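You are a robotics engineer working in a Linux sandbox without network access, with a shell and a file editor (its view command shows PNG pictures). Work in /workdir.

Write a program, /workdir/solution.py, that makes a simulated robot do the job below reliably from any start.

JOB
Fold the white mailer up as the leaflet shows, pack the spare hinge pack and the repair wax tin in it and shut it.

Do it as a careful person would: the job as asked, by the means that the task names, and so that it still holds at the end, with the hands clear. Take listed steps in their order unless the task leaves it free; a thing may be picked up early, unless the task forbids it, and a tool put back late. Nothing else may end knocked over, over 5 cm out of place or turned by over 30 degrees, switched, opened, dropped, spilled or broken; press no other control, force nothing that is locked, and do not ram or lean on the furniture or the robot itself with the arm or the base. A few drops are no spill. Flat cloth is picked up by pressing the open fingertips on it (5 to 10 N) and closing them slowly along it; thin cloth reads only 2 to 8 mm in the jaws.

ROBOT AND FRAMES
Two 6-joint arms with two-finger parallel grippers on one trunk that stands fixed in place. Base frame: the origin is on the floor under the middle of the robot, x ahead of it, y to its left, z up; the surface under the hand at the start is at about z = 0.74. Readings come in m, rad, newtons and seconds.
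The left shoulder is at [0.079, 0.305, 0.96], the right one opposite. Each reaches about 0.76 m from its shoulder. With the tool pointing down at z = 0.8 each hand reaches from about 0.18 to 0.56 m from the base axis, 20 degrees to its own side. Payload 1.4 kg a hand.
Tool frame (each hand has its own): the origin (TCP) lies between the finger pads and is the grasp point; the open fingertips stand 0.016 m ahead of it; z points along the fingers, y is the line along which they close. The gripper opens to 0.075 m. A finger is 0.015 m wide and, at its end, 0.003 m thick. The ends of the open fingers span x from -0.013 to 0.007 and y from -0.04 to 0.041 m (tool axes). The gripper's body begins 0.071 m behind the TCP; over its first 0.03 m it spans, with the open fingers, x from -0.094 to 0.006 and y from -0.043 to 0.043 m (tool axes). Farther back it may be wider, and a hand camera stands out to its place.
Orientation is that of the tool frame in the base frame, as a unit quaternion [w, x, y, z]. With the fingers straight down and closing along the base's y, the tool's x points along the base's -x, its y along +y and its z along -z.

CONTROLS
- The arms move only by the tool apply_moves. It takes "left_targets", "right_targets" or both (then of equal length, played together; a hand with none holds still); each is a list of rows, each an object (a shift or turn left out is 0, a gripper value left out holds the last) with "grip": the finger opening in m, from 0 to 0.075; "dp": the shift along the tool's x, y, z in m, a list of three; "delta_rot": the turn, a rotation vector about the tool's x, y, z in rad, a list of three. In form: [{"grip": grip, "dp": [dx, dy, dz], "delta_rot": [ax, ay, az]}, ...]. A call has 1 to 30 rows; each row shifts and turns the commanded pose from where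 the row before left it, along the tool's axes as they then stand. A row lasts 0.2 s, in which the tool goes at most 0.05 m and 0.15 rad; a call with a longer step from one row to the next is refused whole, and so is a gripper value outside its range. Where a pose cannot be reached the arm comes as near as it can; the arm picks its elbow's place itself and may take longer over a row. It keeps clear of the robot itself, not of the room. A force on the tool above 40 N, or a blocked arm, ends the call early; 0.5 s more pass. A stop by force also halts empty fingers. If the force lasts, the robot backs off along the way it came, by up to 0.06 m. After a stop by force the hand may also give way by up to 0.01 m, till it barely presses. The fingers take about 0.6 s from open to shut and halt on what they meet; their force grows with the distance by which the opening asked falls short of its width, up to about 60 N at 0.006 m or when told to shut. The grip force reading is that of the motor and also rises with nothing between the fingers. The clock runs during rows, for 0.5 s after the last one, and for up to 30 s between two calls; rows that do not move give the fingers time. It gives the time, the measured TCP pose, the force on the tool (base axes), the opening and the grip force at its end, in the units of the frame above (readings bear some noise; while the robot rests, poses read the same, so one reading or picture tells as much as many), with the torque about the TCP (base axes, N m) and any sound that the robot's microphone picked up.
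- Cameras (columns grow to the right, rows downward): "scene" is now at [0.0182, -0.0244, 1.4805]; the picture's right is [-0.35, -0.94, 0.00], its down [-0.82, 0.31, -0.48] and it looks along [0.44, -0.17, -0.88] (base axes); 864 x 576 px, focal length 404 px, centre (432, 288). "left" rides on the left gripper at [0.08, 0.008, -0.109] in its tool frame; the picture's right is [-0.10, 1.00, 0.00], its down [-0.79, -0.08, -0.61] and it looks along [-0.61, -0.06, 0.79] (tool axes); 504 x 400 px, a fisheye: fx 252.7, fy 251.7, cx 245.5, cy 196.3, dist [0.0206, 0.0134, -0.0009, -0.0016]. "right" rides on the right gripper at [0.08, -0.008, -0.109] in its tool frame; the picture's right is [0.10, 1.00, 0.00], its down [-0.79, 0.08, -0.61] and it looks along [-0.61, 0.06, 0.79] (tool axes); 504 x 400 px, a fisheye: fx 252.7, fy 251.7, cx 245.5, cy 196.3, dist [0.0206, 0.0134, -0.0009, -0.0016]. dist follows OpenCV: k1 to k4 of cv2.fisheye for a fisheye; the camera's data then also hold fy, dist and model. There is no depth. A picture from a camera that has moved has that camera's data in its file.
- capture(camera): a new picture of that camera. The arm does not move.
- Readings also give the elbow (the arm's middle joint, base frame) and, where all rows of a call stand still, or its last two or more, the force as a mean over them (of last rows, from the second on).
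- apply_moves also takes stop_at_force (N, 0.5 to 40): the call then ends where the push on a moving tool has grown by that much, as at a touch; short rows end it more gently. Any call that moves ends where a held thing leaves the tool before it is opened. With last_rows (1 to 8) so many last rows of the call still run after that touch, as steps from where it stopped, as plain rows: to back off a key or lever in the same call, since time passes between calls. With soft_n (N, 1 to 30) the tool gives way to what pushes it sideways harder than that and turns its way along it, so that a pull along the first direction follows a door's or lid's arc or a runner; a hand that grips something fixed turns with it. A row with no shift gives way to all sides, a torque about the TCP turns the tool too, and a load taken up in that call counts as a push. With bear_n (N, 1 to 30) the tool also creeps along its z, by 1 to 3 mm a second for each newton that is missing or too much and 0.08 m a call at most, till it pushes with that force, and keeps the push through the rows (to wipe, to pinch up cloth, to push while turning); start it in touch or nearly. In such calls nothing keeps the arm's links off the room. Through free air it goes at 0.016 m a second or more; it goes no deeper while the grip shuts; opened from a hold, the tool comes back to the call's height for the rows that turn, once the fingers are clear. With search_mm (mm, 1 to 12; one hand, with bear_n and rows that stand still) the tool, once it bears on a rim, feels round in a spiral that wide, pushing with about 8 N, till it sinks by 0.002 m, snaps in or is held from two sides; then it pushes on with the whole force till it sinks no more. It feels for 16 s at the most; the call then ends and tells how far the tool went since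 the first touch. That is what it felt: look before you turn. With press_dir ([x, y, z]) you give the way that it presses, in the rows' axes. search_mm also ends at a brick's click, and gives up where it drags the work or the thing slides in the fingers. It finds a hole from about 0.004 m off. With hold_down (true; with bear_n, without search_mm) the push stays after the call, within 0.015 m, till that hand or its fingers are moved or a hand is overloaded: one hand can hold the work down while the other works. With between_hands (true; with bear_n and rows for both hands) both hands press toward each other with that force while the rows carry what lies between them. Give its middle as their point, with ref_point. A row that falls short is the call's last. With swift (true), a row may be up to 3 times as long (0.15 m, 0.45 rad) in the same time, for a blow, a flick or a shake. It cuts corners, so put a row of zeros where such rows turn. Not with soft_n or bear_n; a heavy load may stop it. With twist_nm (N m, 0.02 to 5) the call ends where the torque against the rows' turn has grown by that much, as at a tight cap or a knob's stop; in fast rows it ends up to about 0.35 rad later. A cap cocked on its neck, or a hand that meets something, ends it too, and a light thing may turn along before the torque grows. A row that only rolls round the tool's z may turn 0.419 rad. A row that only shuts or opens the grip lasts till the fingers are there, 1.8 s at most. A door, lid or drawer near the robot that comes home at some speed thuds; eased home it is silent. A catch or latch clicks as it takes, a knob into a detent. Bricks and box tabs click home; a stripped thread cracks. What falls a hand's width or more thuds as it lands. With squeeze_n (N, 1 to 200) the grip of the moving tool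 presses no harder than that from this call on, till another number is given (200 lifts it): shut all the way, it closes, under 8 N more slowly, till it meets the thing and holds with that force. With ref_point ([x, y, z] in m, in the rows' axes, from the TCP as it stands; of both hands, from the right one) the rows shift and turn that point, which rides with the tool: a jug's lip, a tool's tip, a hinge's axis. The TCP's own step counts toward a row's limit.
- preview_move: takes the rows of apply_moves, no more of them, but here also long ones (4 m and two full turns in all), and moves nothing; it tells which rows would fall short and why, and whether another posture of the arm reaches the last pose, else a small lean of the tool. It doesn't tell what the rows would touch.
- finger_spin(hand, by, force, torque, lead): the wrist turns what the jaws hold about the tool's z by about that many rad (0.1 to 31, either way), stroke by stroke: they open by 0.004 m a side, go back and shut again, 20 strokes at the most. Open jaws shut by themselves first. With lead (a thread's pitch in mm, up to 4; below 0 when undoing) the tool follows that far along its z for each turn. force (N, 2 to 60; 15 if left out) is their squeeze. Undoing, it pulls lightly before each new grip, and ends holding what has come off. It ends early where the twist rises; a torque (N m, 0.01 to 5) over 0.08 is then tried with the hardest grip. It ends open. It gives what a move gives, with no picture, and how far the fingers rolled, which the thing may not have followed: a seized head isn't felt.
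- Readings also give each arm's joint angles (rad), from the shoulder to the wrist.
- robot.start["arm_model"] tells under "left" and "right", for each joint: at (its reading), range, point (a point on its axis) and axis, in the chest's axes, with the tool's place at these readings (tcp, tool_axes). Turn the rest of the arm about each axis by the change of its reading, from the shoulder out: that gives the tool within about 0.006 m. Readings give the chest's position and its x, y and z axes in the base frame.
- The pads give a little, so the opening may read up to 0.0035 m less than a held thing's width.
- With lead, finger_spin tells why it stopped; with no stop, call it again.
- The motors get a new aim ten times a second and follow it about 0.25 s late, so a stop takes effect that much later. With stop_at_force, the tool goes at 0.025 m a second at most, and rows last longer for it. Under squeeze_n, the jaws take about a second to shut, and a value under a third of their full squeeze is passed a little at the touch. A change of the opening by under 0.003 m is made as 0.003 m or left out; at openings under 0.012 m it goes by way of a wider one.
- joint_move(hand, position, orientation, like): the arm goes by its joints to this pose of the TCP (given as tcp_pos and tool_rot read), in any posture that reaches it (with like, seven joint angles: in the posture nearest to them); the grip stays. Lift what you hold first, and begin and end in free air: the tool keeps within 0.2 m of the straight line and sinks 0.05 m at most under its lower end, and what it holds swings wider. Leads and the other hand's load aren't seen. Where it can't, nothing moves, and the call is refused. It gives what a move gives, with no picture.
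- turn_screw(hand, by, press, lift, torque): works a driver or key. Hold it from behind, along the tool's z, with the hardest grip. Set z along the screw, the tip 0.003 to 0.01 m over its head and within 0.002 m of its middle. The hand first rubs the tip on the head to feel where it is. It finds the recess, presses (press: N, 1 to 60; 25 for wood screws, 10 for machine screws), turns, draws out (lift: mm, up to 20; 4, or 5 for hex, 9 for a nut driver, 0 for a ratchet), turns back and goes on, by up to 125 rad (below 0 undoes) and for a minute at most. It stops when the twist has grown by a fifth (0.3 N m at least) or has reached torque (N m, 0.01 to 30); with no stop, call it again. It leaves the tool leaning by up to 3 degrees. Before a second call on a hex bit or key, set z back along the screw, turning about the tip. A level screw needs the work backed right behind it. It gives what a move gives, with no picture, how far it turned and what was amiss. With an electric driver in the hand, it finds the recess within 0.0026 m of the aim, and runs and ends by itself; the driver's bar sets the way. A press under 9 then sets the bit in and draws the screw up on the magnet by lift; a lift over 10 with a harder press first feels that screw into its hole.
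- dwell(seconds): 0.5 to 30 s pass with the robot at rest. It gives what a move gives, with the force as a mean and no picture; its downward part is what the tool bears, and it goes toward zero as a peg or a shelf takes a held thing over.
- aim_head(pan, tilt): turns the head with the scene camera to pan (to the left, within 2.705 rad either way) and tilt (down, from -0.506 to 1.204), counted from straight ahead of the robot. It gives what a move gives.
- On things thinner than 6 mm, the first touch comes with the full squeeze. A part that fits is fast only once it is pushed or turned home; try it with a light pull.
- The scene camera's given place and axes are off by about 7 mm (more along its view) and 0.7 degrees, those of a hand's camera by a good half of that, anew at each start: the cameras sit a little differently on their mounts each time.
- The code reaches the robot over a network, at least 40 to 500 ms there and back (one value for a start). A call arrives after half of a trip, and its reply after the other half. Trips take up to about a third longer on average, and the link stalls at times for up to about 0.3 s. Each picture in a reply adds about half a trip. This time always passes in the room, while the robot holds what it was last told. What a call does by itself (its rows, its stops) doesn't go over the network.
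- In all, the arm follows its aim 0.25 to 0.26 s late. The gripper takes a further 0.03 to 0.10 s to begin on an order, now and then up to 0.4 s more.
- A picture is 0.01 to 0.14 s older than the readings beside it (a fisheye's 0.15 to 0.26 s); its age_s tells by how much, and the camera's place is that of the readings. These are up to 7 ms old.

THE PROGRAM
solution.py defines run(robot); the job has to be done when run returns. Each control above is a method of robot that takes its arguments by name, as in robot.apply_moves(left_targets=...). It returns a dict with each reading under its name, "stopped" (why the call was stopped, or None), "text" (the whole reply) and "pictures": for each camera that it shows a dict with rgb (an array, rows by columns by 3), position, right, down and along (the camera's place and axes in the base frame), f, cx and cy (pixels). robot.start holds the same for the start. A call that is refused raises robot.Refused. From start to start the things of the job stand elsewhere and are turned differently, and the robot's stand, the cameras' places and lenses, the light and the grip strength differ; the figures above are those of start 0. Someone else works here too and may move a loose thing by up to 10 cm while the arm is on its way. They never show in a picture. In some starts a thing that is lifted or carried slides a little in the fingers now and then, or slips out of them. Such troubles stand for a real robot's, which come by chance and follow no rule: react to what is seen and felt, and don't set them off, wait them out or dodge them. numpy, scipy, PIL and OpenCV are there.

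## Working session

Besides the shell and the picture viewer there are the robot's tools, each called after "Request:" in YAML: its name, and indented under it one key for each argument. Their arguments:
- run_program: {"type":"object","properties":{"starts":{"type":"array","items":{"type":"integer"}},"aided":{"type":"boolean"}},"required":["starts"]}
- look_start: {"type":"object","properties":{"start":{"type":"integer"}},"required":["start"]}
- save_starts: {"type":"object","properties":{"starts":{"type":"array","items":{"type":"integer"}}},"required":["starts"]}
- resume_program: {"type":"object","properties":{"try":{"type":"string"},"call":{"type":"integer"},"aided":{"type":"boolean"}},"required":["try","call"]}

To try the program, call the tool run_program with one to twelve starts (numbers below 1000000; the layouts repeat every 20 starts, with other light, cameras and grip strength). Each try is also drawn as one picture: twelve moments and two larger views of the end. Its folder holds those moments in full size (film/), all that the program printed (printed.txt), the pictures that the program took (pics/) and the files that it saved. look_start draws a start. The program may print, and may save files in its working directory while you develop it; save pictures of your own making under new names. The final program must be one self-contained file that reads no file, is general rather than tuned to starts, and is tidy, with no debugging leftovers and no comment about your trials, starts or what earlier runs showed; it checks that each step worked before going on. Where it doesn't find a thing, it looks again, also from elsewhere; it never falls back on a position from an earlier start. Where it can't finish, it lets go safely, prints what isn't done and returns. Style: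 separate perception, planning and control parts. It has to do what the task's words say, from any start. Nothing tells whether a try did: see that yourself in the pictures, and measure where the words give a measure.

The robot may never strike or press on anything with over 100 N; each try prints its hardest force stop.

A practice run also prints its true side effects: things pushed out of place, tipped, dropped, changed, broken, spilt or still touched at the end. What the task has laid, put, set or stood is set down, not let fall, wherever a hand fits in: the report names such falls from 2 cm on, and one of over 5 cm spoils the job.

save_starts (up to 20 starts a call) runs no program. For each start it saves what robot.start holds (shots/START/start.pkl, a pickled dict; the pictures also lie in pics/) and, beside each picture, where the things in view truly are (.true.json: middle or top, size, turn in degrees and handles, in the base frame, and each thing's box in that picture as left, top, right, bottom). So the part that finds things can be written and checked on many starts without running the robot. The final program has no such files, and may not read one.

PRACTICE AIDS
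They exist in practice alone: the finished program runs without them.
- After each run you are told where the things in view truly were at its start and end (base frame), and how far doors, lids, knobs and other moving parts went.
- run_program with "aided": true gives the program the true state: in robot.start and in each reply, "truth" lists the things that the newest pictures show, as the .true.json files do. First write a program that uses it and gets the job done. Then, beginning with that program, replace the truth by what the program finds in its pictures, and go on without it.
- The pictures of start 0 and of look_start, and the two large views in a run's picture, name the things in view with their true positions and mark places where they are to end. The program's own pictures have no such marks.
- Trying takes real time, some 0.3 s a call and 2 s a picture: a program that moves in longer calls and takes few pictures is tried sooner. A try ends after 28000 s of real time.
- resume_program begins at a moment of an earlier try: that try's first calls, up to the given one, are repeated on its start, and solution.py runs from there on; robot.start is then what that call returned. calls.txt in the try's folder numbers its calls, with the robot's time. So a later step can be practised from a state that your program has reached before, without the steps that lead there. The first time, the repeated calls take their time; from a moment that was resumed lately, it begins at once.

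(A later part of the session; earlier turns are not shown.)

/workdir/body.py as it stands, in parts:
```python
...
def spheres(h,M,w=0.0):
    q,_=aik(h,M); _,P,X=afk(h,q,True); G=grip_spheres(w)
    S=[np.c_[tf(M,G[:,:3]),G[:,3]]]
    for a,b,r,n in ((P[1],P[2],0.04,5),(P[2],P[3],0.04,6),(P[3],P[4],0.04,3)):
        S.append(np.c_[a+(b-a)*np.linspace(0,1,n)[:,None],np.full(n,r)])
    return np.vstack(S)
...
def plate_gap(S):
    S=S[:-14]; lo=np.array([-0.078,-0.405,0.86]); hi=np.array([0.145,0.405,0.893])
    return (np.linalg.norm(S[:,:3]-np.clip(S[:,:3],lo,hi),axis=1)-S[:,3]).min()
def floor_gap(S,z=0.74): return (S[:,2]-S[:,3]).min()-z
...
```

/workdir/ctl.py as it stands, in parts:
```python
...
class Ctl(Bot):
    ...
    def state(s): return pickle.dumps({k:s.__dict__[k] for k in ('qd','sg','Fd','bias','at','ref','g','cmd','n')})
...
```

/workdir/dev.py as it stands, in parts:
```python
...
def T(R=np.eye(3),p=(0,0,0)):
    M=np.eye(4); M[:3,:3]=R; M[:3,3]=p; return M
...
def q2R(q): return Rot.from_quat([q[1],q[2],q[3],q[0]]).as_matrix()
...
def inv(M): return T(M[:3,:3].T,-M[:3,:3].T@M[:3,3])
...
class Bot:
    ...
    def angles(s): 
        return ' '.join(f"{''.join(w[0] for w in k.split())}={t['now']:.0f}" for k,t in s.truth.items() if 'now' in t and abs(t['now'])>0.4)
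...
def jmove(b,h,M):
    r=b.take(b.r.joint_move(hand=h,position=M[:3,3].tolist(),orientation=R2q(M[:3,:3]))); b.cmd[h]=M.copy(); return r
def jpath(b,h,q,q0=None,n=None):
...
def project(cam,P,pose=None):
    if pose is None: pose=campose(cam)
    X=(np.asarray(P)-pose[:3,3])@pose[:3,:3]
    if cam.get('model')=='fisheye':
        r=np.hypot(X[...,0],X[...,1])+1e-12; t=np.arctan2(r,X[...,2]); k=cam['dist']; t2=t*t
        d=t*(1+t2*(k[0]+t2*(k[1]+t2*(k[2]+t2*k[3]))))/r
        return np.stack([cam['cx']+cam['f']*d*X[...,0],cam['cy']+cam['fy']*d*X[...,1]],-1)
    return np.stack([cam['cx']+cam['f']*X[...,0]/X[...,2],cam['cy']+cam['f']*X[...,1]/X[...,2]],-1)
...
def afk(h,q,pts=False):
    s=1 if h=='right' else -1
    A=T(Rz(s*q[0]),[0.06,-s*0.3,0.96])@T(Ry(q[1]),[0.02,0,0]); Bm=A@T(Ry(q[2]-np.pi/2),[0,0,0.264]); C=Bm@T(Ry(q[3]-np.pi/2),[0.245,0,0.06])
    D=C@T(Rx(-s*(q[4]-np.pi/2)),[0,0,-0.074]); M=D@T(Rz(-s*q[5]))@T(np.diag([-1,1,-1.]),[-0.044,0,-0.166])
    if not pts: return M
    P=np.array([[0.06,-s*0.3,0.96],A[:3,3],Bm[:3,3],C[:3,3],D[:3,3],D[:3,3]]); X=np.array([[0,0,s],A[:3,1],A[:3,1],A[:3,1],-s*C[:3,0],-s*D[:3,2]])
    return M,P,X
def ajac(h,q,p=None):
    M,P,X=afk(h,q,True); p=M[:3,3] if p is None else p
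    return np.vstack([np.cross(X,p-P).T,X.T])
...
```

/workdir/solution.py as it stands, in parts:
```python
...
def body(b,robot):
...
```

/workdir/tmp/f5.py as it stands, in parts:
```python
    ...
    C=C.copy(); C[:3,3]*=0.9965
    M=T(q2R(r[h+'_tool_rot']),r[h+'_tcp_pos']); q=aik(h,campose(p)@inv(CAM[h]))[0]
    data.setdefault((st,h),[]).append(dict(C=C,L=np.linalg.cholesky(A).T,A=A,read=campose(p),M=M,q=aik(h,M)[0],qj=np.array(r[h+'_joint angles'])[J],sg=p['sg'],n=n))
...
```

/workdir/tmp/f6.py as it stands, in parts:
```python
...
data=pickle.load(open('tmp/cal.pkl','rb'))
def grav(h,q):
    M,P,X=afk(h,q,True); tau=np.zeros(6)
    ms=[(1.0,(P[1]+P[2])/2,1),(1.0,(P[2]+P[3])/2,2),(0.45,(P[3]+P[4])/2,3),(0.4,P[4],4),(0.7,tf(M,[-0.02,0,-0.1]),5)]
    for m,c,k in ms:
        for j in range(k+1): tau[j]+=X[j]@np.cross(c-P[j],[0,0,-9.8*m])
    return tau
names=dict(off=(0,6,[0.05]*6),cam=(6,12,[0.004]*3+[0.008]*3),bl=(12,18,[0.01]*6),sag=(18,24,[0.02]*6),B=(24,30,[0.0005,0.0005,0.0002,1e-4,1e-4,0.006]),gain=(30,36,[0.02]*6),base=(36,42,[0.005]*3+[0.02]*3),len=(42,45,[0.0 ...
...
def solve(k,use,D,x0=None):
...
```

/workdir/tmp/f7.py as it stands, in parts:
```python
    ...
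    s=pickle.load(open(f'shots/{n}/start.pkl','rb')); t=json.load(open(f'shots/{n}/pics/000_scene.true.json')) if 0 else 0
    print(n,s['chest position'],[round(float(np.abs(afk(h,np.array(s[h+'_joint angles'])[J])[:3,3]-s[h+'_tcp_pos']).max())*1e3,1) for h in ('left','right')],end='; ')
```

View /workdir/tmp/a.png

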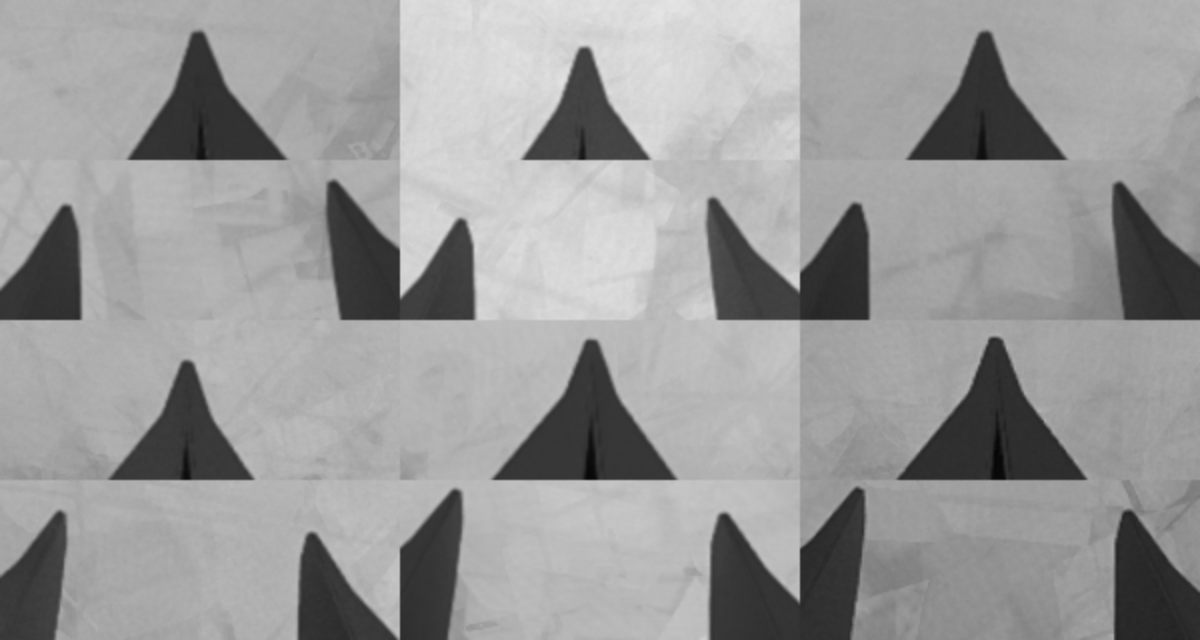

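```bash
cd /workdir && cat > tmp/f8.py <<'EOF'
import sys; sys.path.insert(0,'/workdir'); sys.path.insert(0,'/workdir/tmp')
from f6 import *
for st in (11,7,18):
    log,states=pickle.load(open(f'runs/014_start{st}/log.pkl','rb'))
    for h in ('left','right'):
        rows=[]; prev=None
        for n in range(2,len(log)):
            s=pickle.loads(states[n]); r=log[n-1][0]
            if h+'_tcp_pos' not in r: continue
            if prev is not None and np.allclose(prev,s['qd'][h]): continue
            d=s['qd'][h]-(prev if prev is not None else 0); prev=s['qd'][h]
            q=aik(h,T(q2R(r[h+'_tool_rot']),r[h+'_tcp_pos']))[0]; qc=aik(h,s['cmd'][h])[0]
            if np.abs(q-prev).max()>0.05: continue
            rows.append((qc-q,s['sg'][h],grav(h,q),d,q-prev,(afk(h,q)-afk(h,prev))[:3,3]))
        L,S,G,D,E,X=map(np.array,zip(*rows)); o=[]
        for j in range(6):
            m=abs(D[:,j])>0.03; A=np.c_[np.ones(len(L)),S[:,j],G[:,j],S[:,j]*abs(G[:,j])][m]; A=A[:,:2] if j in(0,5) else A
            c=np.linalg.lstsq(A,L[m,j],rcond=None)[0]; o.append(f"{np.round(c*1e3,1)}~{np.std(A@c-L[m,j])*1e3:.1f}".replace('  ',' '))
        print(st,h[0],len(L),*o); print('     now: dq rms',np.round(np.sqrt((E**2).mean(0))*1e3,1),'tcp rms',np.round(np.sqrt((X**2).mean(0))*1e3,1),'G',np.round(G.mean(0),1))
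EOF
python tmp/f8.py
```

```text
11 l 25 [-1.4 3.6]~3.4 [-3.9 7.8 -0.3 2.2]~4.5 [-33.1 16.2  7.8  0.2]~8.9 [-1.4 16.6 -1.2 5.2]~5.4 [-0.4 20.2 -4. -3.7]~2.5 [ 1.3 14.1]~2.6
     now: dq rms [ 4.2  6.7 10.7  7.8  3.4  3.6] tcp rms [2.8 1.1 3.1] G [0.  8.2 4.5 0.1 0.  0. ]
11 r 26 [0.2 5.7]~2.8 [-4.7 14.5 0.1 1.6]~3.5 [-8.9 13.7 1.3 0.7]~6.4 [ 1.4 16.8 -1.1 2.7]~4.9 [ 0.4 19.6 0.7 2.6]~3.2 [ 2.4 16.4]~4.9
     now: dq rms [2.7 6.4 6.5 8.1 3.8 5.4] tcp rms [1.6 1.3 2.8] G [ 0.   9.4  4.8  0.3  0.1 -0. ]
7 l 27 [0.5 5.6]~4.3 [ 3.7 14.4 -1.1 1.9]~2.8 [35.7 5.7 -7.2 1.9]~9.4 [-0.9 14.3 -1.6 9.1]~6.9 [ 2.  22.3 -13.3 -18.5]~3.4 [-0.5 15.8]~4.4
     now: dq rms [ 4.4  6.4 10.7 11.6  4.9  5.3] tcp rms [2.2 2.2 2.6] G [ 0.   9.3  4.7  0.2 -0.   0. ]
7 r 27 [-2.8 5.5]~3.6 [-5.7 7.6 -0.2 2.2]~3.9 [11.5 -9. -2.4 5.6]~4.3 [-1.2 22.4 -3.3 0.4]~4.7 [-2.5 21.1 3.4 10.2]~3.9 [-3.1 12.7]~3.9
     now: dq rms [4.6 5.8 6.8 5.3 6.6 6. ] tcp rms [1.6 2.1 1.7] G [ 0.   8.2  4.3 -0.   0.  -0. ]
18 l 26 [-1.3 4.7]~2.7 [-5.6 2.7 0.2 2.6]~5.0 [-12.  7.5  1.8  2.7]~7.3 [-0.2 15.4 -3.1 10.3]~5.1 [-1.7 16.3 5.6 7.9]~3.5 [ 0.3 16.1]~2.8
     now: dq rms [3.2 8.3 8.  7.8 3.9 2.8] tcp rms [1.5 1.4 2.3] G [ 0.   9.5  4.8  0.2  0.1 -0. ]
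18 r 27 [-1.2 5.4]~2.9 [ 2.  5.1 -1.  2.6]~2.7 [-5.3 12.4 0.8 1.3]~3.7 [-1.6 22.5 -0.7 -0.5]~3.2 [ 0.3 19. -0.2 -7.6]~2.5 [ 1. 13.7]~5.2
     now: dq rms [3.1 7.1 4.1 4.7 2.9 5.8] tcp rms [1.1 1.2 2.1] G [ 0.   8.   4.5  0.2  0.1 -0. ]
```

```bash
cd /workdir && ls -la --time-style=full-iso runs/014_start7 | awk '{print $7,$9}' | sed -n '2,8p;58,64p' && head -12 runs/014_start7/calls.txt | cut -c1-200 && cat > tmp/f9.py <<'EOF'
import sys; sys.path.insert(0,'/workdir'); sys.path.insert(0,'/workdir/tmp')
from f6 import *
# simplified gravity: one lump at the hand
def g2(h,q):
    M=afk(h,q); return ajac(h,q,tf(M,[-0.03,0,-0.13]))[:3].T@np.array([0,0,-10.])
for k,D in data.items():
    for d in D: d['tau0']=d['tau']; d['tau']=g2(k[1],d['q'])
A=np.array([[d['tau'],d['tau0']] for D in data.values() for d in D])
for j in range(1,6): print(j,np.polyfit(A[:,0,j],A[:,1,j],1))
names['base']=(36,42,[0.012,0.006,0.006,0.005,0.005,0.005]); names['off']=(0,6,[0.012,0.012,0.012,0.055,0.03,0.04]); names['cam']=(6,12,[0.003,0.003,0.007,0.005,0.005,0.005])
names['bl']=(12,18,[0.002]*6); names['sag']=(18,24,[0.008]*6)
x0=np.zeros(57); x0[12:18]=-.002; x0[18:24]=[0,.002,0,.008,.012,0]; x0[40]=-0.012
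for it in range(2):
    X=[solve(k,['off','cam','B','base','bl','sag'],D,x0)[0] for k,D in data.items()]; m=np.mean(X,0); x0[12:24]=m[12:24]; x0[40]=m[40]
    print(np.round(m[:42].reshape(7,6)*1e3,1)[[0,1,2,3,6]]); 
print(np.round(np.std(X,0)[:42].reshape(7,6)*1e3,1)[[0,1,2,3,6]])
print([np.round(np.median(solve(k,['off','cam','B','base'],D,x0)[2]),1) for k,D in data.items()])
EOF
python tmp/f9.py
```

```text
08:11:32.551531023 .
08:08:54.887524373 ..
00:00:00.000000000 calls.txt
08:11:32.539531023 film
00:00:00.000000000 film.png
08:09:04.037389340 left00.pkl
08:09:05.773210281 left01.pkl
08:11:15.536968856 right22.pkl
08:11:18.413209583 right23.pkl
08:11:21.586462623 right24.pkl
08:11:23.785879156 right25.pkl
08:08:57.010269714 s0.pkl
08:08:58.209923302 s1.pkl
08:08:59.379524563 s2.pkl
1 1.1 s aim_head
2 4.5 s apply_moves
3 4.6 s capture
4 5.9 s aim_head
5 5.9 s capture
6 7.4 s aim_head
7 7.5 s capture
8 8.8 s aim_head
9 8.8 s capture
10 14.7 s apply_moves
11 14.7 s capture
12 17.1 s apply_moves
1 [ 2.8886 -1.978 ]
2 [1.549  0.9718]
3 [1.2776 0.0066]
4 [1.2247 0.0003]
5 [1.176 0.   ]
[[  1.4  -0.8   4.5   0.4   4.7   3.1]
 [  0.6   0.7  -3.1   0.3  -0.5  -0.2]
 [ -2.8  -1.5   0.1  -1.6  -2.3  -2.5]
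 [  0.    3.   -1.9  12.5  19.8  -5.4]
 [ -0.1  -2.6  -0.4   1.3 -12.    0.6]]
[[  1.4  -0.8   4.7   0.5   4.7   3.1]
 [  0.6   0.7  -3.1   0.5  -0.5  -0.2]
 [ -2.9  -1.5   0.2  -1.6  -2.3  -2.6]
 [  0.    3.1  -2.1  12.8  21.   -7.7]
 [ -0.1  -2.6  -0.4   1.2 -12.2   0.6]]
[[ 5.   2.3  6.3 51.8 20.  38. ]
 [ 1.8  2.7  4.9  3.6  2.8  2.7]
 [ 0.3  0.7  0.4  0.5  0.7  0.7]
 [ 0.   0.5  2.3  1.7  2.4  6.2]
 [11.6  2.2  2.5  1.1  4.1  0.7]]
[np.float64(8.1), np.float64(6.1), np.float64(14.6), np.float64(5.1), np.float64(7.1), np.float64(7.0)]
```

```bash
cd /workdir && mkdir -p src && cat > src/a_geometry.py <<'EOF'
"""Fold a roll-end mailer from its flat blank, pack two things in it and shut it.

Parts: geometry, arm model, mailer model, perception, control, planning, job.
Lengths are in metres, except on the mailer itself, where they are in millimetres.
"""
from dataclasses import dataclass, field, replace

import cv2
import numpy as np
from scipy.ndimage import gaussian_filter, map_coordinates

BENCH = 0.74
SIDES = {"right": 1, "left": -1}
OTHER = {"right": "left", "left": "right"}


class Trouble(Exception):
    """A step could not be done."""


# ------------------------------------------------------------------ geometry

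def unit(v):
    v = np.asarray(v, float)
    return v / np.linalg.norm(v, axis=-1, keepdims=True)


def turn(vector):
    """Rotation matrix of a rotation vector."""
    return cv2.Rodrigues(np.asarray(vector, float))[0]


def turn_vector(rotation):
    skew = (rotation - rotation.T)[[2, 0, 1], [1, 2, 0]] / 2
    if np.trace(rotation) > 2.99:
        return skew
    return cv2.Rodrigues(np.ascontiguousarray(rotation))[0].ravel()


def pose(rotation=np.eye(3), place=(0, 0, 0)):
    m = np.eye(4)
    m[:3, :3], m[:3, 3] = rotation, place
    return m


def inverse(m):
    return pose(m[:3, :3].T, -m[:3, :3].T @ m[:3, 3])


def carry(m, points):
    return np.asarray(points) @ m[:3, :3].T + m[:3, 3]


def nudge(six):
    """Pose from a shift and a rotation vector."""
    return pose(turn(six[3:6]), six[:3])


def difference(a, b):
    """The shift and rotation vector, in a's axes, that lead from a to b."""
    step = inverse(a) @ b
    return np.r_[step[:3, 3], turn_vector(step[:3, :3])]


def on_bench(x, y, yaw):
    return pose(turn([0, 0, yaw]), [x, y, BENCH])


def yaw_of(m):
    return np.arctan2(m[1, 0], m[0, 0])


def wrap(angle, period=2 * np.pi):
    return (angle + period / 2) % period - period / 2


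def axes(z, x):
    """Rotation whose z axis is z and whose x axis is as near to x as it can be."""
    z = unit(z)
    y = unit(np.cross(z, x))
    return np.column_stack([np.cross(y, z), y, z])


def from_quaternion(q):
    q = unit(q) * (1 if q[0] >= 0 else -1)
    return turn(q[1:] * 2 / np.sinc(np.arccos(min(q[0], 1)) / np.pi))


def cos(degrees):
    return np.cos(np.radians(degrees))


def sin(degrees):
    return np.sin(np.radians(degrees))


def slopes(function, x, step=1e-5):
    """Value of a function and its derivatives, one per last index."""
    value = function(x)
    return value, np.stack([(function(x + step * e) - value) / step for e in np.eye(len(x))], -1)


EOF
cat > src/b_arm.py <<'EOF'
# ----------------------------------------------------------------- arm model

TIP = np.array([-0.003, 0, 0.016])
JOINT_LOW = np.array([-2.58, -1.536, 0.035, -1.536, 0.035, -2.059])
JOINT_HIGH = np.array([3.0, 2.059, 3.054, 1.536, 3.107, 2.059])
BACKLASH = np.array([2.9, 1.5, 0, 1.6, 2.3, 2.6]) * 1e-3
SAG = np.array([0, 3.1, -2.0, 12.8, 21, -5]) * 1e-3
FLIP = np.diag([-1.0, 1.0, -1.0])


class Arm:
    """Kinematics of one arm, with the errors between its readings and its true pose.

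    errors holds six joint offsets, the shoulder's displacement and the hand camera's.
    """
    USUAL = np.r_[np.zeros(10), -0.012, np.zeros(7)]
    SPREAD = np.r_[0.008, 0.005, 0.008, 0.055, 0.03, 0.04,
                   0.018, 0.012, 0.005, 0.003, 0.005, 0.012,
                   0.003, 0.003, 0.007, 0.005, 0.005, 0.005]

    def __init__(self, name):
        self.sign = SIDES[name]
        self.shoulder = np.array([0.06, -0.3 * self.sign, 0.96])
        self.errors = self.USUAL.copy()

    def links(self, q):
        """Tool pose, and a point on each joint's axis with that axis."""
        s, quarter = self.sign, np.pi / 2
        upper = pose(turn([0, 0, s * q[0]]), self.shoulder) @ pose(turn([0, q[1], 0]), [0.02, 0, 0])
        fore = upper @ pose(turn([0, q[2] - quarter, 0]), [0, 0, 0.264])
        wrist = fore @ pose(turn([0, q[3] - quarter, 0]), [0.245, 0, 0.06])
        hand = wrist @ pose(turn([-s * (q[4] - quarter), 0, 0]), [0, 0, -0.074])
        tool = hand @ pose(turn([0, 0, -s * q[5]])) @ pose(FLIP, [-0.044, 0, -0.166])
        points = np.array([self.shoulder] + [m[:3, 3] for m in (upper, fore, wrist, hand, hand)])
        pitch = upper[:3, 1]
        return tool, points, np.array([[0, 0, s], pitch, pitch, pitch, -s * wrist[:3, 0], -s * hand[:3, 2]])

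    def tool(self, q):
        return self.links(q)[0]

    def joints(self, tool):
        """Joint angles for a tool pose, or None beyond the arm's length."""
        s, rotation = self.sign, tool[:3, :3] @ FLIP
        hand = tool[:3, 3] + rotation @ [0.044, 0, 0.166] - self.shoulder
        heading = np.arctan2(hand[1], hand[0])
        m = turn([0, 0, -heading]) @ rotation
        pitch = np.arctan2(m[0, 2], m[2, 2])
        out, up = np.hypot(*hand[:2]) - 0.02 + 0.074 * np.sin(pitch), hand[2] + 0.074 * np.cos(pitch)
        upper, fore = 0.264, np.hypot(0.245, 0.06)
        cosine = (out ** 2 + up ** 2 - upper ** 2 - fore ** 2) / (2 * upper * fore)
        if abs(cosine) > 0.985:
            return None
        bend = np.arccos(cosine)
        lift = np.arctan2(out, up) - np.arctan2(fore * np.sin(bend), upper + fore * np.cos(bend))
        elbow = bend + np.arctan2(0.06, 0.245)
        return np.array([s * heading, lift, elbow, pitch - lift - elbow + np.pi,
                         np.pi / 2 + s * np.arcsin(np.clip(m[1, 2], -1, 1)), -s * np.arctan2(m[1, 0], m[1, 1])])

    def levers(self, q, at):
        """How the tool's point 'at' moves with each joint (6 x 3)."""
        tool, points, directions = self.links(q)
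        return np.cross(directions, carry(tool, at) - points)

    def weight_torques(self, q):
        return -10 * self.levers(q, [-0.03, 0, -0.13])[:, 2]

    def shoulder_error(self, errors):
        return pose(place=self.shoulder) @ nudge(errors[6:12]) @ pose(place=-self.shoulder)

    def true_tool(self, q, ways=0, errors=None):
        """Where the tool truly is at readings q, which the joints came to in the given ways."""
        errors = self.errors if errors is None else errors
        return self.shoulder_error(errors) @ self.tool(q + errors[:6] - BACKLASH * ways + SAG * self.weight_torques(q))

    def readings_for(self, tool, margin=0.02):
        """The joint readings at which the tool is truly at this pose, or None if there are none."""
        q = self.joints(inverse(self.shoulder_error(self.errors)) @ tool)
        if q is None:
            return None
        q = q - self.errors[:6] - SAG * self.weight_torques(q)
        return q if np.all((q > JOINT_LOW + margin) & (q < JOINT_HIGH - margin)) else None


EOF
cat > src/c_mailer.py <<'EOF'
# -------------------------------------------------------------- mailer model

CARD = 3.0
BLANK_MIDDLE = np.array([0, 0.055, 0])


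@dataclass
class Panel:
    """A panel of the flat blank: its crease lies 'crease' along the way 'out' from the base's middle.

    corners runs anticlockwise; cuts lists the free edges, with the card on their left.
    """
    parent: str
    out: tuple
    crease: float
    corners: list
    cuts: list

    def flipped(self, x, y, parent):
        def flip(points):
            return [(x * a, y * b) for a, b in points][::x * y]
        return Panel(parent, (x * self.out[0], y * self.out[1]), self.crease,
                     flip(self.corners), [flip(cut) for cut in self.cuts])


def blank_panels():
    def box(x0, y0, x1, y1):
        return [(x0, y0), (x1, y0), (x1, y1), (x0, y1)]

    slots = [cut for x in (-102.3, 102.3) for y in (-35, 35)
             for cut in ([(x - 2.2, y - 13), (x - 2.2, y + 13)], [(x + 2.2, y + 13), (x + 2.2, y - 13)])]
    tuck = [(92.6, 262), (92.6, 297), (87.7, 312.6), (73, 319.7), (-73, 319.7), (-87.7, 312.6), (-92.6, 297), (-92.6, 262)]
    wing = [(99, 134), (116, 140.6), (128, 150.7), (141, 167.3), (153.5, 189.3), (153.5, 235), (99, 254.4)]
    ear = [(107, 70.3), (165, 70.3), (168.1, 74), (168.1, 114), (143.5, 127.6), (107, 130.4)]
    inner = [(180, -64.1), (244.3, -61.4), (244.3, 61.4), (180, 64.1)]
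    panels = {
        "base": Panel("", (0, 0), 0, box(-108.3, -66.4, 108.3, 66.4), slots),
        "front": Panel("base", (0, -1), 66.4, box(-106, -132.4, 106, -66.4),
                       [[(-105, -132.4), (-12, -132.4)], [(12, -132.4), (105, -132.4)]]),
        "back": Panel("base", (0, 1), 66.4, box(-106, 66.4, 106, 131.4), []),
        "lid": Panel("back", (0, 1), 131.4, box(-98, 131.4, 98, 260.8), []),
        "tuck": Panel("lid", (0, 1), 260.8, tuck, [tuck]),
    }
    for side, s in SIDES.items():
        panels[side + " wing"] = Panel("", (1, 0), 97, wing, [wing[1:]]).flipped(s, 1, "lid")
        for wall, w in (("front", -1), ("back", 1)):
            panels[f"{side} {wall} ear"] = Panel("", (1, 0), 104.8, ear, [ear[2:]]).flipped(s, w, wall)
        panels[side + " outer"] = Panel("", (1, 0), 108.3, box(108.3, -68.4, 173.3, 68.4), []).flipped(s, 1, "base")
        panels[side + " top"] = Panel("", (1, 0), 173.3, box(173.3, -64, 180, 64), []).flipped(s, 1, side + " outer")
        cuts = [inner[:2] + [(244.3, -51)], [(244.3, -20), (244.3, 20)], [(244.3, 51)] + inner[2:]]
        panels[side + " inner"] = Panel("", (1, 0), 180, inner, cuts).flipped(s, 1, side + " top")
    return panels


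PANELS = blank_panels()


def panel_poses(angles):
    """What each panel's fold (degrees, by name) does to its flat coordinates (mm)."""
    poses = {"base": np.eye(4)}
    for name, panel in PANELS.items():
        if panel.parent:
            x, y = panel.out
            rotation = turn(np.radians(angles.get(name, 0)) * np.array([y, -x, 0]))
            pivot = np.array([x * panel.crease, y * panel.crease, CARD / 2])
            poses[name] = poses[panel.parent] @ pose(rotation, pivot - rotation @ pivot)
    return poses


def cut_samples(panel, step=5):
    """Points along a panel's free edges, each with the way out of the card."""
    points, outward = [], []
    for cut in panel.cuts:
        for a, b in zip(np.array(cut[:-1], float), np.array(cut[1:], float)):
            count = max(1, int(np.linalg.norm(b - a) / step))
            along = unit(b - a)
            points += [[*(a + (b - a) * (i + 0.5) / count), CARD] for i in range(count)]
            outward += [[along[1], -along[0], 0]] * count
    return np.reshape(points, (-1, 3)), np.reshape(outward, (-1, 3))


def flat_edges():
    """Points of the flat blank's outline (m), each with its two neighbours: along the edge and outside."""
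    points, outward = (np.vstack(part) for part in zip(*map(cut_samples, PANELS.values())))
    return np.stack([points, points + np.cross([0, 0, 1], outward), points + outward]) / 1000


OUTLINE = flat_edges()


EOF
cat > src/d_perception.py <<'EOF'
# ---------------------------------------------------------------- perception

class Picture:
    """A camera's picture with its lens; 'place' is the camera's pose."""

    def __init__(self, shot):
        self.rgb = np.asarray(shot["rgb"])
        self.place = pose(axes(shot["along"], shot["right"]), shot["position"])
        self.focal = np.array([shot["f"], shot.get("fy", shot["f"])])
        self.centre = np.array([shot["cx"], shot["cy"]])
        self.fisheye = shot["dist"] if shot.get("model") == "fisheye" else None
        # White card stands out best from wood and from its own brown cut edges in blue.
        self.blue = gaussian_filter(self.rgb[..., 2].astype(float), 0.7) + 25

    def pixels(self, points, place=None):
        p = carry(inverse(self.place if place is None else place), points)
        if self.fisheye is None:
            return self.centre + self.focal * p[..., :2] / np.maximum(p[..., 2:], 1e-3)
        radius = np.linalg.norm(p[..., :2], axis=-1, keepdims=True) + 1e-12
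        angle = np.arctan2(radius, p[..., 2:])
        bent = angle * np.polyval([*self.fisheye[::-1], 1], np.minimum(angle, 1.6) ** 2)
        return self.centre + self.focal * p[..., :2] * bent / radius

    def shows(self, pixels):
        inside = np.all((pixels > 4) & (pixels < np.array(self.blue.shape[::-1]) - 5), axis=-1)
        return inside if self.fisheye is None else inside & (np.linalg.norm(pixels - self.centre, axis=-1) < 265)

    def sample(self, pixels):
        return map_coordinates(self.blue, [pixels[..., 1], pixels[..., 0]], order=1, mode="nearest")

    def from_above(self, xs, ys, height):
        """The picture as it would lie on a level plane; rows follow xs and columns ys."""
        x, y = np.meshgrid(xs, ys, indexing="ij")
        pixels = self.pixels(np.stack([x, y, np.full_like(x, height)], -1)).astype(np.float32)
        return cv2.remap(cv2.GaussianBlur(self.rgb, (0, 0), 0.6), pixels, None, cv2.INTER_LINEAR)


def edge_normals(pixels):
    """Outward unit normals of projected edges, and how many pixels a millimetre along them takes."""
    along = pixels[1] - pixels[0]
    normals = unit(along[:, ::-1] * [1, -1] + 1e-12)
    normals *= np.where(np.sum(normals * (pixels[2] - pixels[0]), axis=1) < 0, -1, 1)[:, None]
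    return normals, np.linalg.norm(along, axis=1)


def nearest_steps(picture, pixels, normals, width):
    """How far along each normal the picture steps from bright to dark, and how surely."""
    offsets = np.arange(-3 * width - 2, 3 * width + 2.1, 0.5)
    level = picture.sample(pixels[:, None] + offsets[:, None] * normals[:, None])
    inner, outer, offsets = level[:, :-4], level[:, 4:], offsets[2:-2]
    step = np.clip(np.log(inner / outer) - 0.08, 0, 0.5) * (inner - outer) / np.percentile(picture.blue[::4, ::4], 90)
    weight = np.abs(step) ** 1.5 * np.exp(-0.5 * (offsets / width) ** 2)
    total = weight.sum(axis=1)
    return weight @ offsets / (total + 1e-9), total / (total + 0.02) * picture.shows(pixels)


@dataclass
class Fit:
    values: np.ndarray
    information: np.ndarray
    matched: np.ndarray


def fit_edges(picture, project, spread, widths):
    """Find the values, near zero, for which project(values) lays a model's edges on the picture's."""
    values, prior = np.zeros(len(spread)), np.diag(np.asarray(spread, float) ** -2)
    for width in widths:
        pixels, moves = slopes(project, values)
        normals, scale = edge_normals(pixels)
        found, trust = nearest_steps(picture, pixels[0], normals, width)
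        rows = np.einsum("ni,nij->nj", normals, moves[0])
        left = found
        for _ in range(4):
            weight = trust * np.minimum(1, scale / 0.8) / (1 + (left / (0.7 * width)) ** 2) / width ** 2
            information = rows.T @ (weight[:, None] * rows) + prior
            change = np.linalg.solve(information, rows.T @ (weight * found) - prior @ values)
            left = found - rows @ change
        values = values + change
    return Fit(values, information, (trust > 0.3) & (np.abs(left) < 1))


def search_blank(picture):
    """Rough pose of the flat blank: the place and turn at which its outline meets the most edges."""
    cell, half = 0.004, 72
    xs, ys = np.arange(-0.15, 0.95, cell), np.arange(-0.75, 0.75, cell)
    level = np.log(picture.from_above(xs, ys, BENCH)[..., 2].astype(np.float32) + 25)
    gradient = np.dstack(np.gradient(gaussian_filter(level, 1.0)))
    gradient /= np.linalg.norm(gradient, axis=2, keepdims=True) + 0.03
    gradient = cv2.GaussianBlur(gradient, (0, 0), 1.0)
    best = (-np.inf, None)
    for yaw in np.radians(np.arange(0, 360, 2.5)):
        points = (OUTLINE - BLANK_MIDDLE) @ turn([0, 0, yaw]).T
        rows, columns = np.round(points[0, :, :2] / cell + half).astype(int).T
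        template = np.zeros((2 * half + 1, 2 * half + 1, 2), np.float32)
        np.add.at(template, (rows, columns), unit(points[0] - points[2])[:, :2])
        _, score, _, (column, row) = cv2.minMaxLoc(cv2.matchTemplate(gradient, template, cv2.TM_CCORR))
        if score > best[0]:
            best = (score, on_bench(xs[row + half], ys[column + half], yaw) @ pose(place=-BLANK_MIDDLE))
    return best[1]


def camera_over_blank(picture, guess, widths):
    """A camera's pose in the flat blank's frame, with the fit that gave it."""
    fit = fit_edges(picture, lambda v: picture.pixels(OUTLINE, guess @ nudge(v)), [0.015] * 3 + [0.08] * 3, widths)
    return guess @ nudge(fit.values), fit


def locate_blank(picture):
    """The flat blank's pose on the bench and the head camera's true pose, or None if it isn't seen."""
    rough = search_blank(picture)
    camera, fit = camera_over_blank(picture, inverse(rough) @ picture.place, (5, 3.5, 2.5, 1.5, 1, 1))
    if fit.matched.mean() < 0.5:
        return None
    middle = carry(picture.place @ inverse(camera), BLANK_MIDDLE)
    yaw = yaw_of(picture.place @ inverse(camera))
    blank = on_bench(*middle[:2], yaw) @ pose(place=-BLANK_MIDDLE)
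    return blank, blank @ camera


@dataclass
class HandView:
    """A hand camera's picture of the flat blank, with the arm's state."""
    picture: Picture
    q: np.ndarray
    ways: np.ndarray


def calibrate_arm(arm, views, blank):
    """Set the arm's errors so that they explain where its camera truly was. Returns the views used."""
    def camera(view, errors):
        mount = inverse(arm.tool(view.q)) @ view.picture.place @ nudge(errors[12:])
        return inverse(blank) @ arm.true_tool(view.q, view.ways, errors) @ mount

    floor = np.diag([5e-4] * 3 + [1.2e-3] * 3) ** 2
    prior = np.diag(Arm.SPREAD ** -2)
    for widths in ((14, 10, 7, 5, 3.5, 2.5, 1.5, 1), (4, 2.5, 1.5, 1, 1)):
        seen = [(view, *camera_over_blank(view.picture, camera(view, arm.errors), widths)) for view in views]
        seen = [(view, found, np.linalg.inv(0.1 * np.linalg.inv(fit.information) + floor))
                for view, found, fit in seen if fit.matched.sum() > 50]
        agreeing = 0
        for tolerance in (3000, 300, 60, 30):
            system, pull, agreeing = prior, prior @ (Arm.USUAL - arm.errors), 0
            for view, found, weight in seen:
                off, rows = slopes(lambda e: difference(found, camera(view, e)), arm.errors)
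                cost = off @ weight @ off
                agreeing += cost < 60
                weight = weight / (1 + cost / tolerance)
                system, pull = system + rows.T @ weight @ rows, pull - rows.T @ weight @ off
            arm.errors = arm.errors + np.linalg.solve(system, pull)
    return agreeing


EOF
cat > src/e_control.py <<'EOF'
# ------------------------------------------------------------------- control

STIFFNESS = np.array([80, 80, 80, 10, 10, 10.0])
DROOP = np.array([0, -5, -3, -1, 0, 0]) * 1e-3
FRICTION = np.array([5.3, 4.5, 11, 17.5, 19, 15]) * 1e-3
FRICTION_PER_LOAD = np.array([0, 6.0, 3.0, 5.0, 0, 0]) * 1e-3


@dataclass
class Aim:
    """Where the tool's point 'at' truly is to be, and with what force it is to push there.

    A free aim is reached by turning the joints evenly, any other one along a straight line.
    """
    point: np.ndarray
    rotation: np.ndarray
    at: np.ndarray = field(default_factory=TIP.copy)
    push: np.ndarray = field(default_factory=lambda: np.zeros(3))
    grip: float = None
    free: bool = False

    @property
    def tool(self):
        return pose(self.rotation, self.point - self.rotation @ self.at)

    def moved(self, shift, **changes):
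        return replace(self, point=self.point + shift, **changes)


class Hand:
    """Turns aims into commands for one soft arm, leading each joint by its friction and its load."""

    def __init__(self, name, reading):
        self.name, self.arm = name, Arm(name)
        self.read(reading)
        self.command = self.arm.tool(self.q)
        self.goal, self.turning_point = self.q.copy(), self.q.copy()
        self.ways, self.trim, self.push = np.zeros(6), np.zeros(6), np.zeros(3)
        self.at, self.grip = TIP, self.width

    def read(self, reading):
        self.q = self.arm.joints(pose(from_quaternion(reading[self.name + "_tool_rot"]), reading[self.name + "_tcp_pos"]))
        self.width = reading[self.name + "_width"]

    def tool(self):
        return self.arm.true_tool(self.q, self.ways)

    def tip(self):
        return carry(self.tool(), self.at)

    def miss(self):
        """How far the working point is from where it was sent."""
        return self.tip() - carry(self.arm.true_tool(self.goal), self.at)

    def readings_for(self, tool):
        q = self.arm.readings_for(tool)
        if q is None:
            raise Trouble(f"the {self.name} hand can't reach {np.round(tool[:3, 3], 3)}")
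        return q

    def rows_needed(self, aim, pace):
        way = np.linalg.norm(aim.point - carry(self.arm.true_tool(self.goal), aim.at))
        swing = np.abs(self.readings_for(aim.tool) - self.goal).max()
        squeeze = 0 if aim.grip is None else abs(aim.grip - self.grip)
        press = np.linalg.norm(aim.push - self.push)
        return int(np.ceil(max(way / pace, swing / min(0.12, 6 * pace), squeeze / (2 * pace), press / 4, 0.5)))

    def lead(self, q):
        """The command that brings the joints to readings q."""
        moved = np.abs(q - self.turning_point) > 0.0015
        self.ways = np.where(moved, np.sign(q - self.turning_point), self.ways)
        self.turning_point = np.where(moved, q, self.turning_point)
        friction = FRICTION + BACKLASH + FRICTION_PER_LOAD * np.abs(self.arm.weight_torques(q))
        ahead = q + DROOP + self.trim + friction * self.ways + self.arm.levers(q, self.at) @ self.push / STIFFNESS
        return self.arm.tool(np.clip(ahead, JOINT_LOW + 0.005, JOINT_HIGH - 0.005))

    def commands(self, aim, count):
        """(commanded pose, grip) for each of count steps to the aim."""
        first, last = self.goal, self.readings_for(aim.tool)
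        start = self.arm.true_tool(first)
        origin, spin = carry(start, aim.at), turn_vector(start[:3, :3].T @ aim.rotation)
        push, grip, steps = self.push, self.grip, []
        self.at = aim.at
        for u in np.arange(1, count + 1) / count:
            if aim.free:
                q = first + (last - first) * u
                self.trim = self.trim * (1 - u)
            else:
                between = replace(aim, point=origin + (aim.point - origin) * u, rotation=start[:3, :3] @ turn(spin * u))
                q = self.readings_for(between.tool)
            self.push = push + (aim.push - push) * u
            self.grip = grip if aim.grip is None else grip + (aim.grip - grip) * u
            steps.append((self.lead(q), self.grip))
        self.goal = last
        return steps

    def correction(self):
        """A command that takes out what the joints still miss."""
        short = self.goal + BACKLASH * self.ways - self.q
        wrong = np.abs(short) > 0.002
        self.trim = self.trim + np.where(wrong & (np.sign(short) == self.ways), short, 0)
        self.ways = np.where(wrong, np.sign(short), self.ways)
        self.turning_point = self.goal.copy()
        return self.lead(self.goal), self.grip


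class Body:
    """Both hands and the head."""

    def __init__(self, robot):
        self.robot = robot
        self.hands = {name: Hand(name, robot.start) for name in SIDES}

    def call(self, control, **arguments):
        try:
            reply = getattr(self.robot, control)(**arguments)
        except self.robot.Refused as refusal:
            raise Trouble(f"{control} was refused: {refusal}") from refusal
        if "left_tcp_pos" in reply:
            for hand in self.hands.values():
                hand.read(reply)
        return reply

    def picture(self, camera):
        return Picture(self.call("capture", camera=camera)["pictures"][camera])

    def move(self, paths, pace=0.02, wait=0, **options):
        """Take each hand named in paths through its aims; pace is the longest step of one row."""
        paths = {name: path if isinstance(path, list) else [path] for name, path in paths.items()}
        steps = {name: [] for name in paths}
        for i in range(max(map(len, paths.values()))):
            aims = {name: path[min(i, len(path) - 1)] for name, path in paths.items()}
            count = max(self.hands[name].rows_needed(aim, pace) for name, aim in aims.items())
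            for name, aim in aims.items():
                steps[name] += self.hands[name].commands(aim, count)
        self.send({name: s + s[-1:] * wait for name, s in steps.items()}, **options)

    def settle(self, *names, within=0.001):
        """Bring hands that hang in free air exactly to their aims."""
        for _ in range(3):
            off = [name for name in names if np.linalg.norm(self.hands[name].miss()) > within]
            if off:
                self.send({name: [self.hands[name].correction()] * 2 for name in off})

    def send(self, steps, **options):
        """Play the commanded poses, cut into rows and calls that the robot takes."""
        rows, now = [], {name: self.hands[name].command for name in steps}
        for together in zip(*steps.values()):
            ways = {name: difference(now[name], tool) for name, (tool, _) in zip(steps, together)}
            parts = 1 + int(max(max(np.linalg.norm(w[:3]) / 0.048, np.linalg.norm(w[3:]) / 0.145) for w in ways.values()))
            rows += [{name: (now[name] @ nudge(ways[name] * (k + 1) / parts), grip)
                      for name, (_, grip) in zip(steps, together)} for k in range(parts)]
            now = {name: rows[-1][name][0] for name in steps}
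        for first in range(0, len(rows), 30):
            targets = {name + "_targets": [] for name in steps}
            for row in rows[first:first + 30]:
                for name, (tool, grip) in row.items():
                    step = difference(self.hands[name].command, tool)
                    self.hands[name].command = tool
                    targets[name + "_targets"].append({"dp": step[:3].tolist(), "delta_rot": step[3:].tolist(),
                                                       "grip": float(np.clip(grip, 0, 0.075))})
            reply = self.call("apply_moves", **targets, **options)
            if reply["stopped"] or "out of reach" in reply["text"]:
                raise Trouble(f"a move was cut short: {reply['stopped'] or 'out of reach'}")


EOF
cat > build.sh <<'EOF'
cat /workdir/src/[a-z]_*.py > /workdir/lib.py
EOF
sh build.sh && cat > tmp/t.py <<'EOF'
import sys; sys.path.insert(0,'/workdir')
import dev, pickle, time, json
from lib import *
np.set_printoptions(precision=4,suppress=True,linewidth=200)
a=Arm('left'); q=np.array([.3,.5,1.7,1,1.2,.7]); print(np.abs(a.tool(q)-dev.afk('left',q)).max(),a.joints(a.tool(q))-q,a.readings_for(a.true_tool(q))-q)
print(np.abs(from_quaternion([-0.017, -0.005, 1.0, -0.003])-dev.q2R([-0.017, -0.005, 1.0, -0.003])).max(), len(OUTLINE[0]))
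for st in (11,7,18):
    for s in range(4):
        p=Picture(pickle.load(open(f'runs/014_start{st}/s{s}.pkl','rb'))); t=time.time(); B,C=locate_blank(p)
        print(st,s,B[:2,3],round(np.degrees(yaw_of(B)),2),difference(p.place,C)*1000,round(time.time()-t,1))
    for h in SIDES:
        V=[]
        for n in range(9):
            d=pickle.load(open(f'runs/014_start{st}/{h}{n:02d}.pkl','rb')); r=d['robot']; a=Arm(h)
            V.append(HandView(Picture(d),a.joints(pose(from_quaternion(r[h+'_tool_rot']),r[h+'_tcp_pos'])),d['sg']))
        t=time.time(); print(h,calibrate_arm(a,V,B),np.round(a.errors*1e3).astype(int),round(time.time()-t,1))
for n in range(20):
    s=pickle.load(open(f'shots/{n}/start.pkl','rb')); p=Picture(s['pictures']['scene']); B=search_blank(p); m=json.load(open(f'shots/{n}/pics/000_scene.true.json'))['things']; m=[t for t in m if t['name']=='white mailer'][0]
    print(n,np.round((B[:2,3]-m['centre'][:2])*1e3),round(wrap(np.degrees(yaw_of(B))-m['yaw'],360)),locate_blank(p) is not None,end='; ')
EOF
python tmp/t.py
```

```text
3.3306690738754696e-16 [ 0. -0.  0.  0.  0. -0.] [ 0.     -0.     -0.      0.0001  0.      0.    ]
6.591949208711867e-16 347
11 0 [0.3973 0.0652] -97.68 [-2.9283 -5.4419  1.8857 -7.7269  3.5339 -1.8266] 0.7
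11 1 [0.3959 0.0651] -97.7 [-2.0507 -5.2568  1.1575 -7.2697  2.6148 -1.0315] 0.6
11 2 [0.3984 0.0655] -97.63 [-3.7764 -5.477   3.1862 -8.3303  3.9295 -3.1352] 0.6
11 3 [0.3974 0.0652] -97.68 [-3.0388 -5.7024  1.7846 -7.9818  3.6708 -1.89  ] 0.6
right 9 [ -3  -1   4   3 -30  14   2   2   0  -2 -12  -8   2  -1  -9   7  -3  -3] 0.6
left 8 [  1  -5  -1 -73   2  39 -15   7   2   2  -9  -2  -3   0   0  -1   5   4] 0.6
7 0 [ 0.3397 -0.0759] -80.22 [-5.1158  2.7693 -0.1818  3.4502  6.1652 -3.1433] 0.6
7 1 [ 0.3386 -0.0784] -80.23 [-5.2602  3.4225  0.6192  4.0592  6.6999 -2.5747] 0.6
7 2 [ 0.3406 -0.0738] -80.16 [-5.3341  1.9399 -1.1678  2.9806  5.5506 -4.3948] 0.6
7 3 [ 0.3396 -0.076 ] -80.23 [-4.9615  2.3929 -0.2158  3.0205  5.9871 -3.0365] 0.7
right 9 [  1  -1   2 -12   5  -6 -11   4   0   2  -9   3   1   4   1  -2  -5  -4] 0.6
left 8 [  1   5  -3  87  28 -55   8   3  -5   4 -17  -2   2  -4 -10  -5   0   1] 0.5
18 0 [ 0.3719 -0.0467] -112.31 [-2.8816  2.596   5.2567 -0.0965  3.5027 -1.7799] 0.6
18 1 [ 0.3709 -0.0481] -112.33 [-2.2459  2.4952  5.2553  0.5713  2.8767 -1.1194] 0.6
18 2 [ 0.3721 -0.045 ] -112.26 [-3.5798  2.8687  4.7742 -0.9531  3.7545 -2.9723] 0.6
18 3 [ 0.3719 -0.0467] -112.29 [-3.0654  2.3696  5.212  -0.3394  3.7273 -1.8915] 0.6
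right 9 [  2   2   3 -34  26  55 -10   7   2   0 -13   6   0   4   3   3   0   1] 0.6
left 9 [  1   2   7  44  -9 -31  10  10  -2   0 -18  -3   2   1  -3   2  -2  -1] 0.6
0 [-14.   3.] 0 True; 1 [-4. 18.] 0 True; 2 [ 7. 16.] 0 True; 3 [ 2. -9.] 0 True; 4 [ -5. -14.] -1 True; 5 [-3.  2.] 2 True; 6 [ 3. 11.] 2 True; 7 [-8.  6.] 0 True; 8 [-5.  0.] -2 True; 9 [ 7. -9.] 0 True; 10 [11. -3.] 1 True; 11 [0. 5.] 0 True; 12 [-6. -5.] 0 True; 13 [ 1. -8.] 0 True; 14 [2. 2.] 0 True; 15 [ 2. -3.] 0 True; 16 [19. -0.] 1 True; 17 [-2.  7.] 0 True; 18 [2. 9.] 0 True; 19 [11. -2.] -3 True; 
```

```bash
cd /workdir && cat > tmp/views.py <<'EOF'
import sys; sys.path.insert(0,'/workdir')
import dev, body, pickle
from lib import *
np.set_printoptions(precision=2,suppress=True,linewidth=200)
rng=np.random.default_rng(0); a=Arm('right'); pic=Picture(pickle.load(open('runs/014_start11/right00.pkl','rb')))
blanks=[on_bench(.36,0,-np.pi/2),on_bench(.45,0.1,1.0)]
def cam(q,e): return a.true_tool(q,0,e)@body.CAM['right']@nudge(e[12:])
def clear(q):
    S=body.spheres('right',a.tool(q),0.0); return body.floor_gap(S)>0.06 and body.plate_gap(S)>0.05 and S[:,0].max()<0.58 and S[:,1].max()<0.17
C=[]
while len(C)<500:
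    q=np.round([rng.uniform(-.2,1.1),rng.uniform(0,1.3),rng.uniform(1.1,2.5),rng.uniform(-.2,1.35),rng.uniform(.7,2.4),rng.uniform(-1.8,1.8)],1)
    M=a.tool(q)
    if M[2,3]>0.9 or not clear(q) or q[3]>1.4: continue
    I=[]
    for B in blanks:
        c=inverse(B)@cam(q,a.errors); px,mv=slopes(lambda v:pic.pixels(OUTLINE,c@nudge(v)),np.zeros(6)); n,sc=edge_normals(px)
        ok=pic.shows(px[0])&~((px[0,:,1]>150)&(abs(px[0,:,0]-250)<20+(px[0,:,1]-150)*0.8))
        if ok.sum()<(130 if B is blanks[0] else 90): break
        r=np.einsum('ni,nij->nj',n,mv[0])[ok]; A=r.T@(r*np.minimum(1,sc[ok]/.8)[:,None])
        W=np.linalg.inv(0.3*np.linalg.inv(A)+np.diag([5e-4]*3+[1.2e-3]*3)**2); c0=cam(q,a.errors)
        Jm=slopes(lambda e:difference(c0,cam(q,e)),a.errors)[1]; I.append(Jm.T@W@Jm)
    else: C.append((q,I))
Q=[]
while len(Q)<60:
    M=pose(axes([rng.uniform(-.3,1),rng.uniform(-.7,1.3),-1],[rng.normal(),rng.normal(),0]),[rng.uniform(.25,.55),rng.uniform(-.35,.1),rng.uniform(.75,.9)]); q=a.readings_for(M)
    if q is not None: Q.append(slopes(lambda e:carry(a.true_tool(q,0,e),TIP),a.errors)[1])
G=sum(j.T@j for j in Q)/len(Q); P=np.diag(Arm.SPREAD**-2); sel=[]
cost=lambda s:sum(np.sqrt(np.trace(G@np.linalg.inv(P+sum(C[i][1][k] for i in s)))) for k in (0,1))
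for it in range(24):
    if len(sel)==8: sel.pop(0)
    sel.append(min((i for i in range(len(C)) if i not in sel),key=lambda i:cost(sel+[i])))
print(cost(sel)/2*1000)
import itertools
park=np.array([-1.25,0,1.9,1.2,1.57,0]); V=[C[i][0] for i in sel]+[park]
D=np.array([[np.abs(p-q).max()+(0 if all(clear(p+(q-p)*u) or (k==8 or m==8) and body.floor_gap(body.spheres('right',a.tool(p+(q-p)*u)))>.06 and body.plate_gap(body.spheres('right',a.tool(p+(q-p)*u)))>.04 for u in np.linspace(0,1,11)) else 99) for k,p in enumerate(V)] for m,q in enumerate(V)])
best=min(itertools.permutations(range(8)),key=lambda o:D[8,o[0]]+D[o[-1],8]+sum(D[o[i],o[i+1]] for i in range(7)))
o=best; print(D[8,o[0]]+D[o[-1],8]+sum(D[o[i],o[i+1]] for i in range(7)))
for i in best: print(V[i].tolist(),a.tool(V[i])[:3,3],a.tool(V[i])[:3,2])
print(a.tool(park))
EOF
python tmp/views.py
```

```text
0.6339855865077353
12.8
[0.0, 0.9, 1.4, 1.3, 1.0, 1.1] [ 0.41 -0.18  0.84] [-0.37  0.54 -0.75]
[0.0, 0.3, 2.5, 0.1, 0.7, 1.7] [ 0.34 -0.14  0.86] [ 0.15  0.76 -0.63]
[1.0, 0.9, 1.2, 1.3, 1.4, 0.5] [0.22 0.04 0.84] [-0.28 -0.12 -0.95]
[0.4, 0.5, 2.1, 1.1, 0.9, -1.7] [ 0.22 -0.16  0.81] [-0.62  0.41 -0.66]
[0.1, 0.8, 1.2, 1.0, 0.9, -1.3] [ 0.53 -0.18  0.87] [ 0.05  0.63 -0.78]
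[0.9, 0.3, 2.4, -0.1, 2.2, -1.0] [ 0.37 -0.12  0.84] [ 0.72 -0.04 -0.69]
[0.4, 0.1, 2.5, -0.2, 2.1, -0.2] [ 0.41 -0.25  0.86] [ 0.73 -0.24 -0.64]
[1.0, 0.7, 1.8, -0.1, 2.3, 1.4] [0.41 0.11 0.83] [ 0.83  0.06 -0.55]
[[-0.32  0.95  0.01  0.13]
 [ 0.95  0.32 -0.04 -0.53]
 [-0.04  0.   -1.    0.96]
 [ 0.    0.    0.    1.  ]]
```

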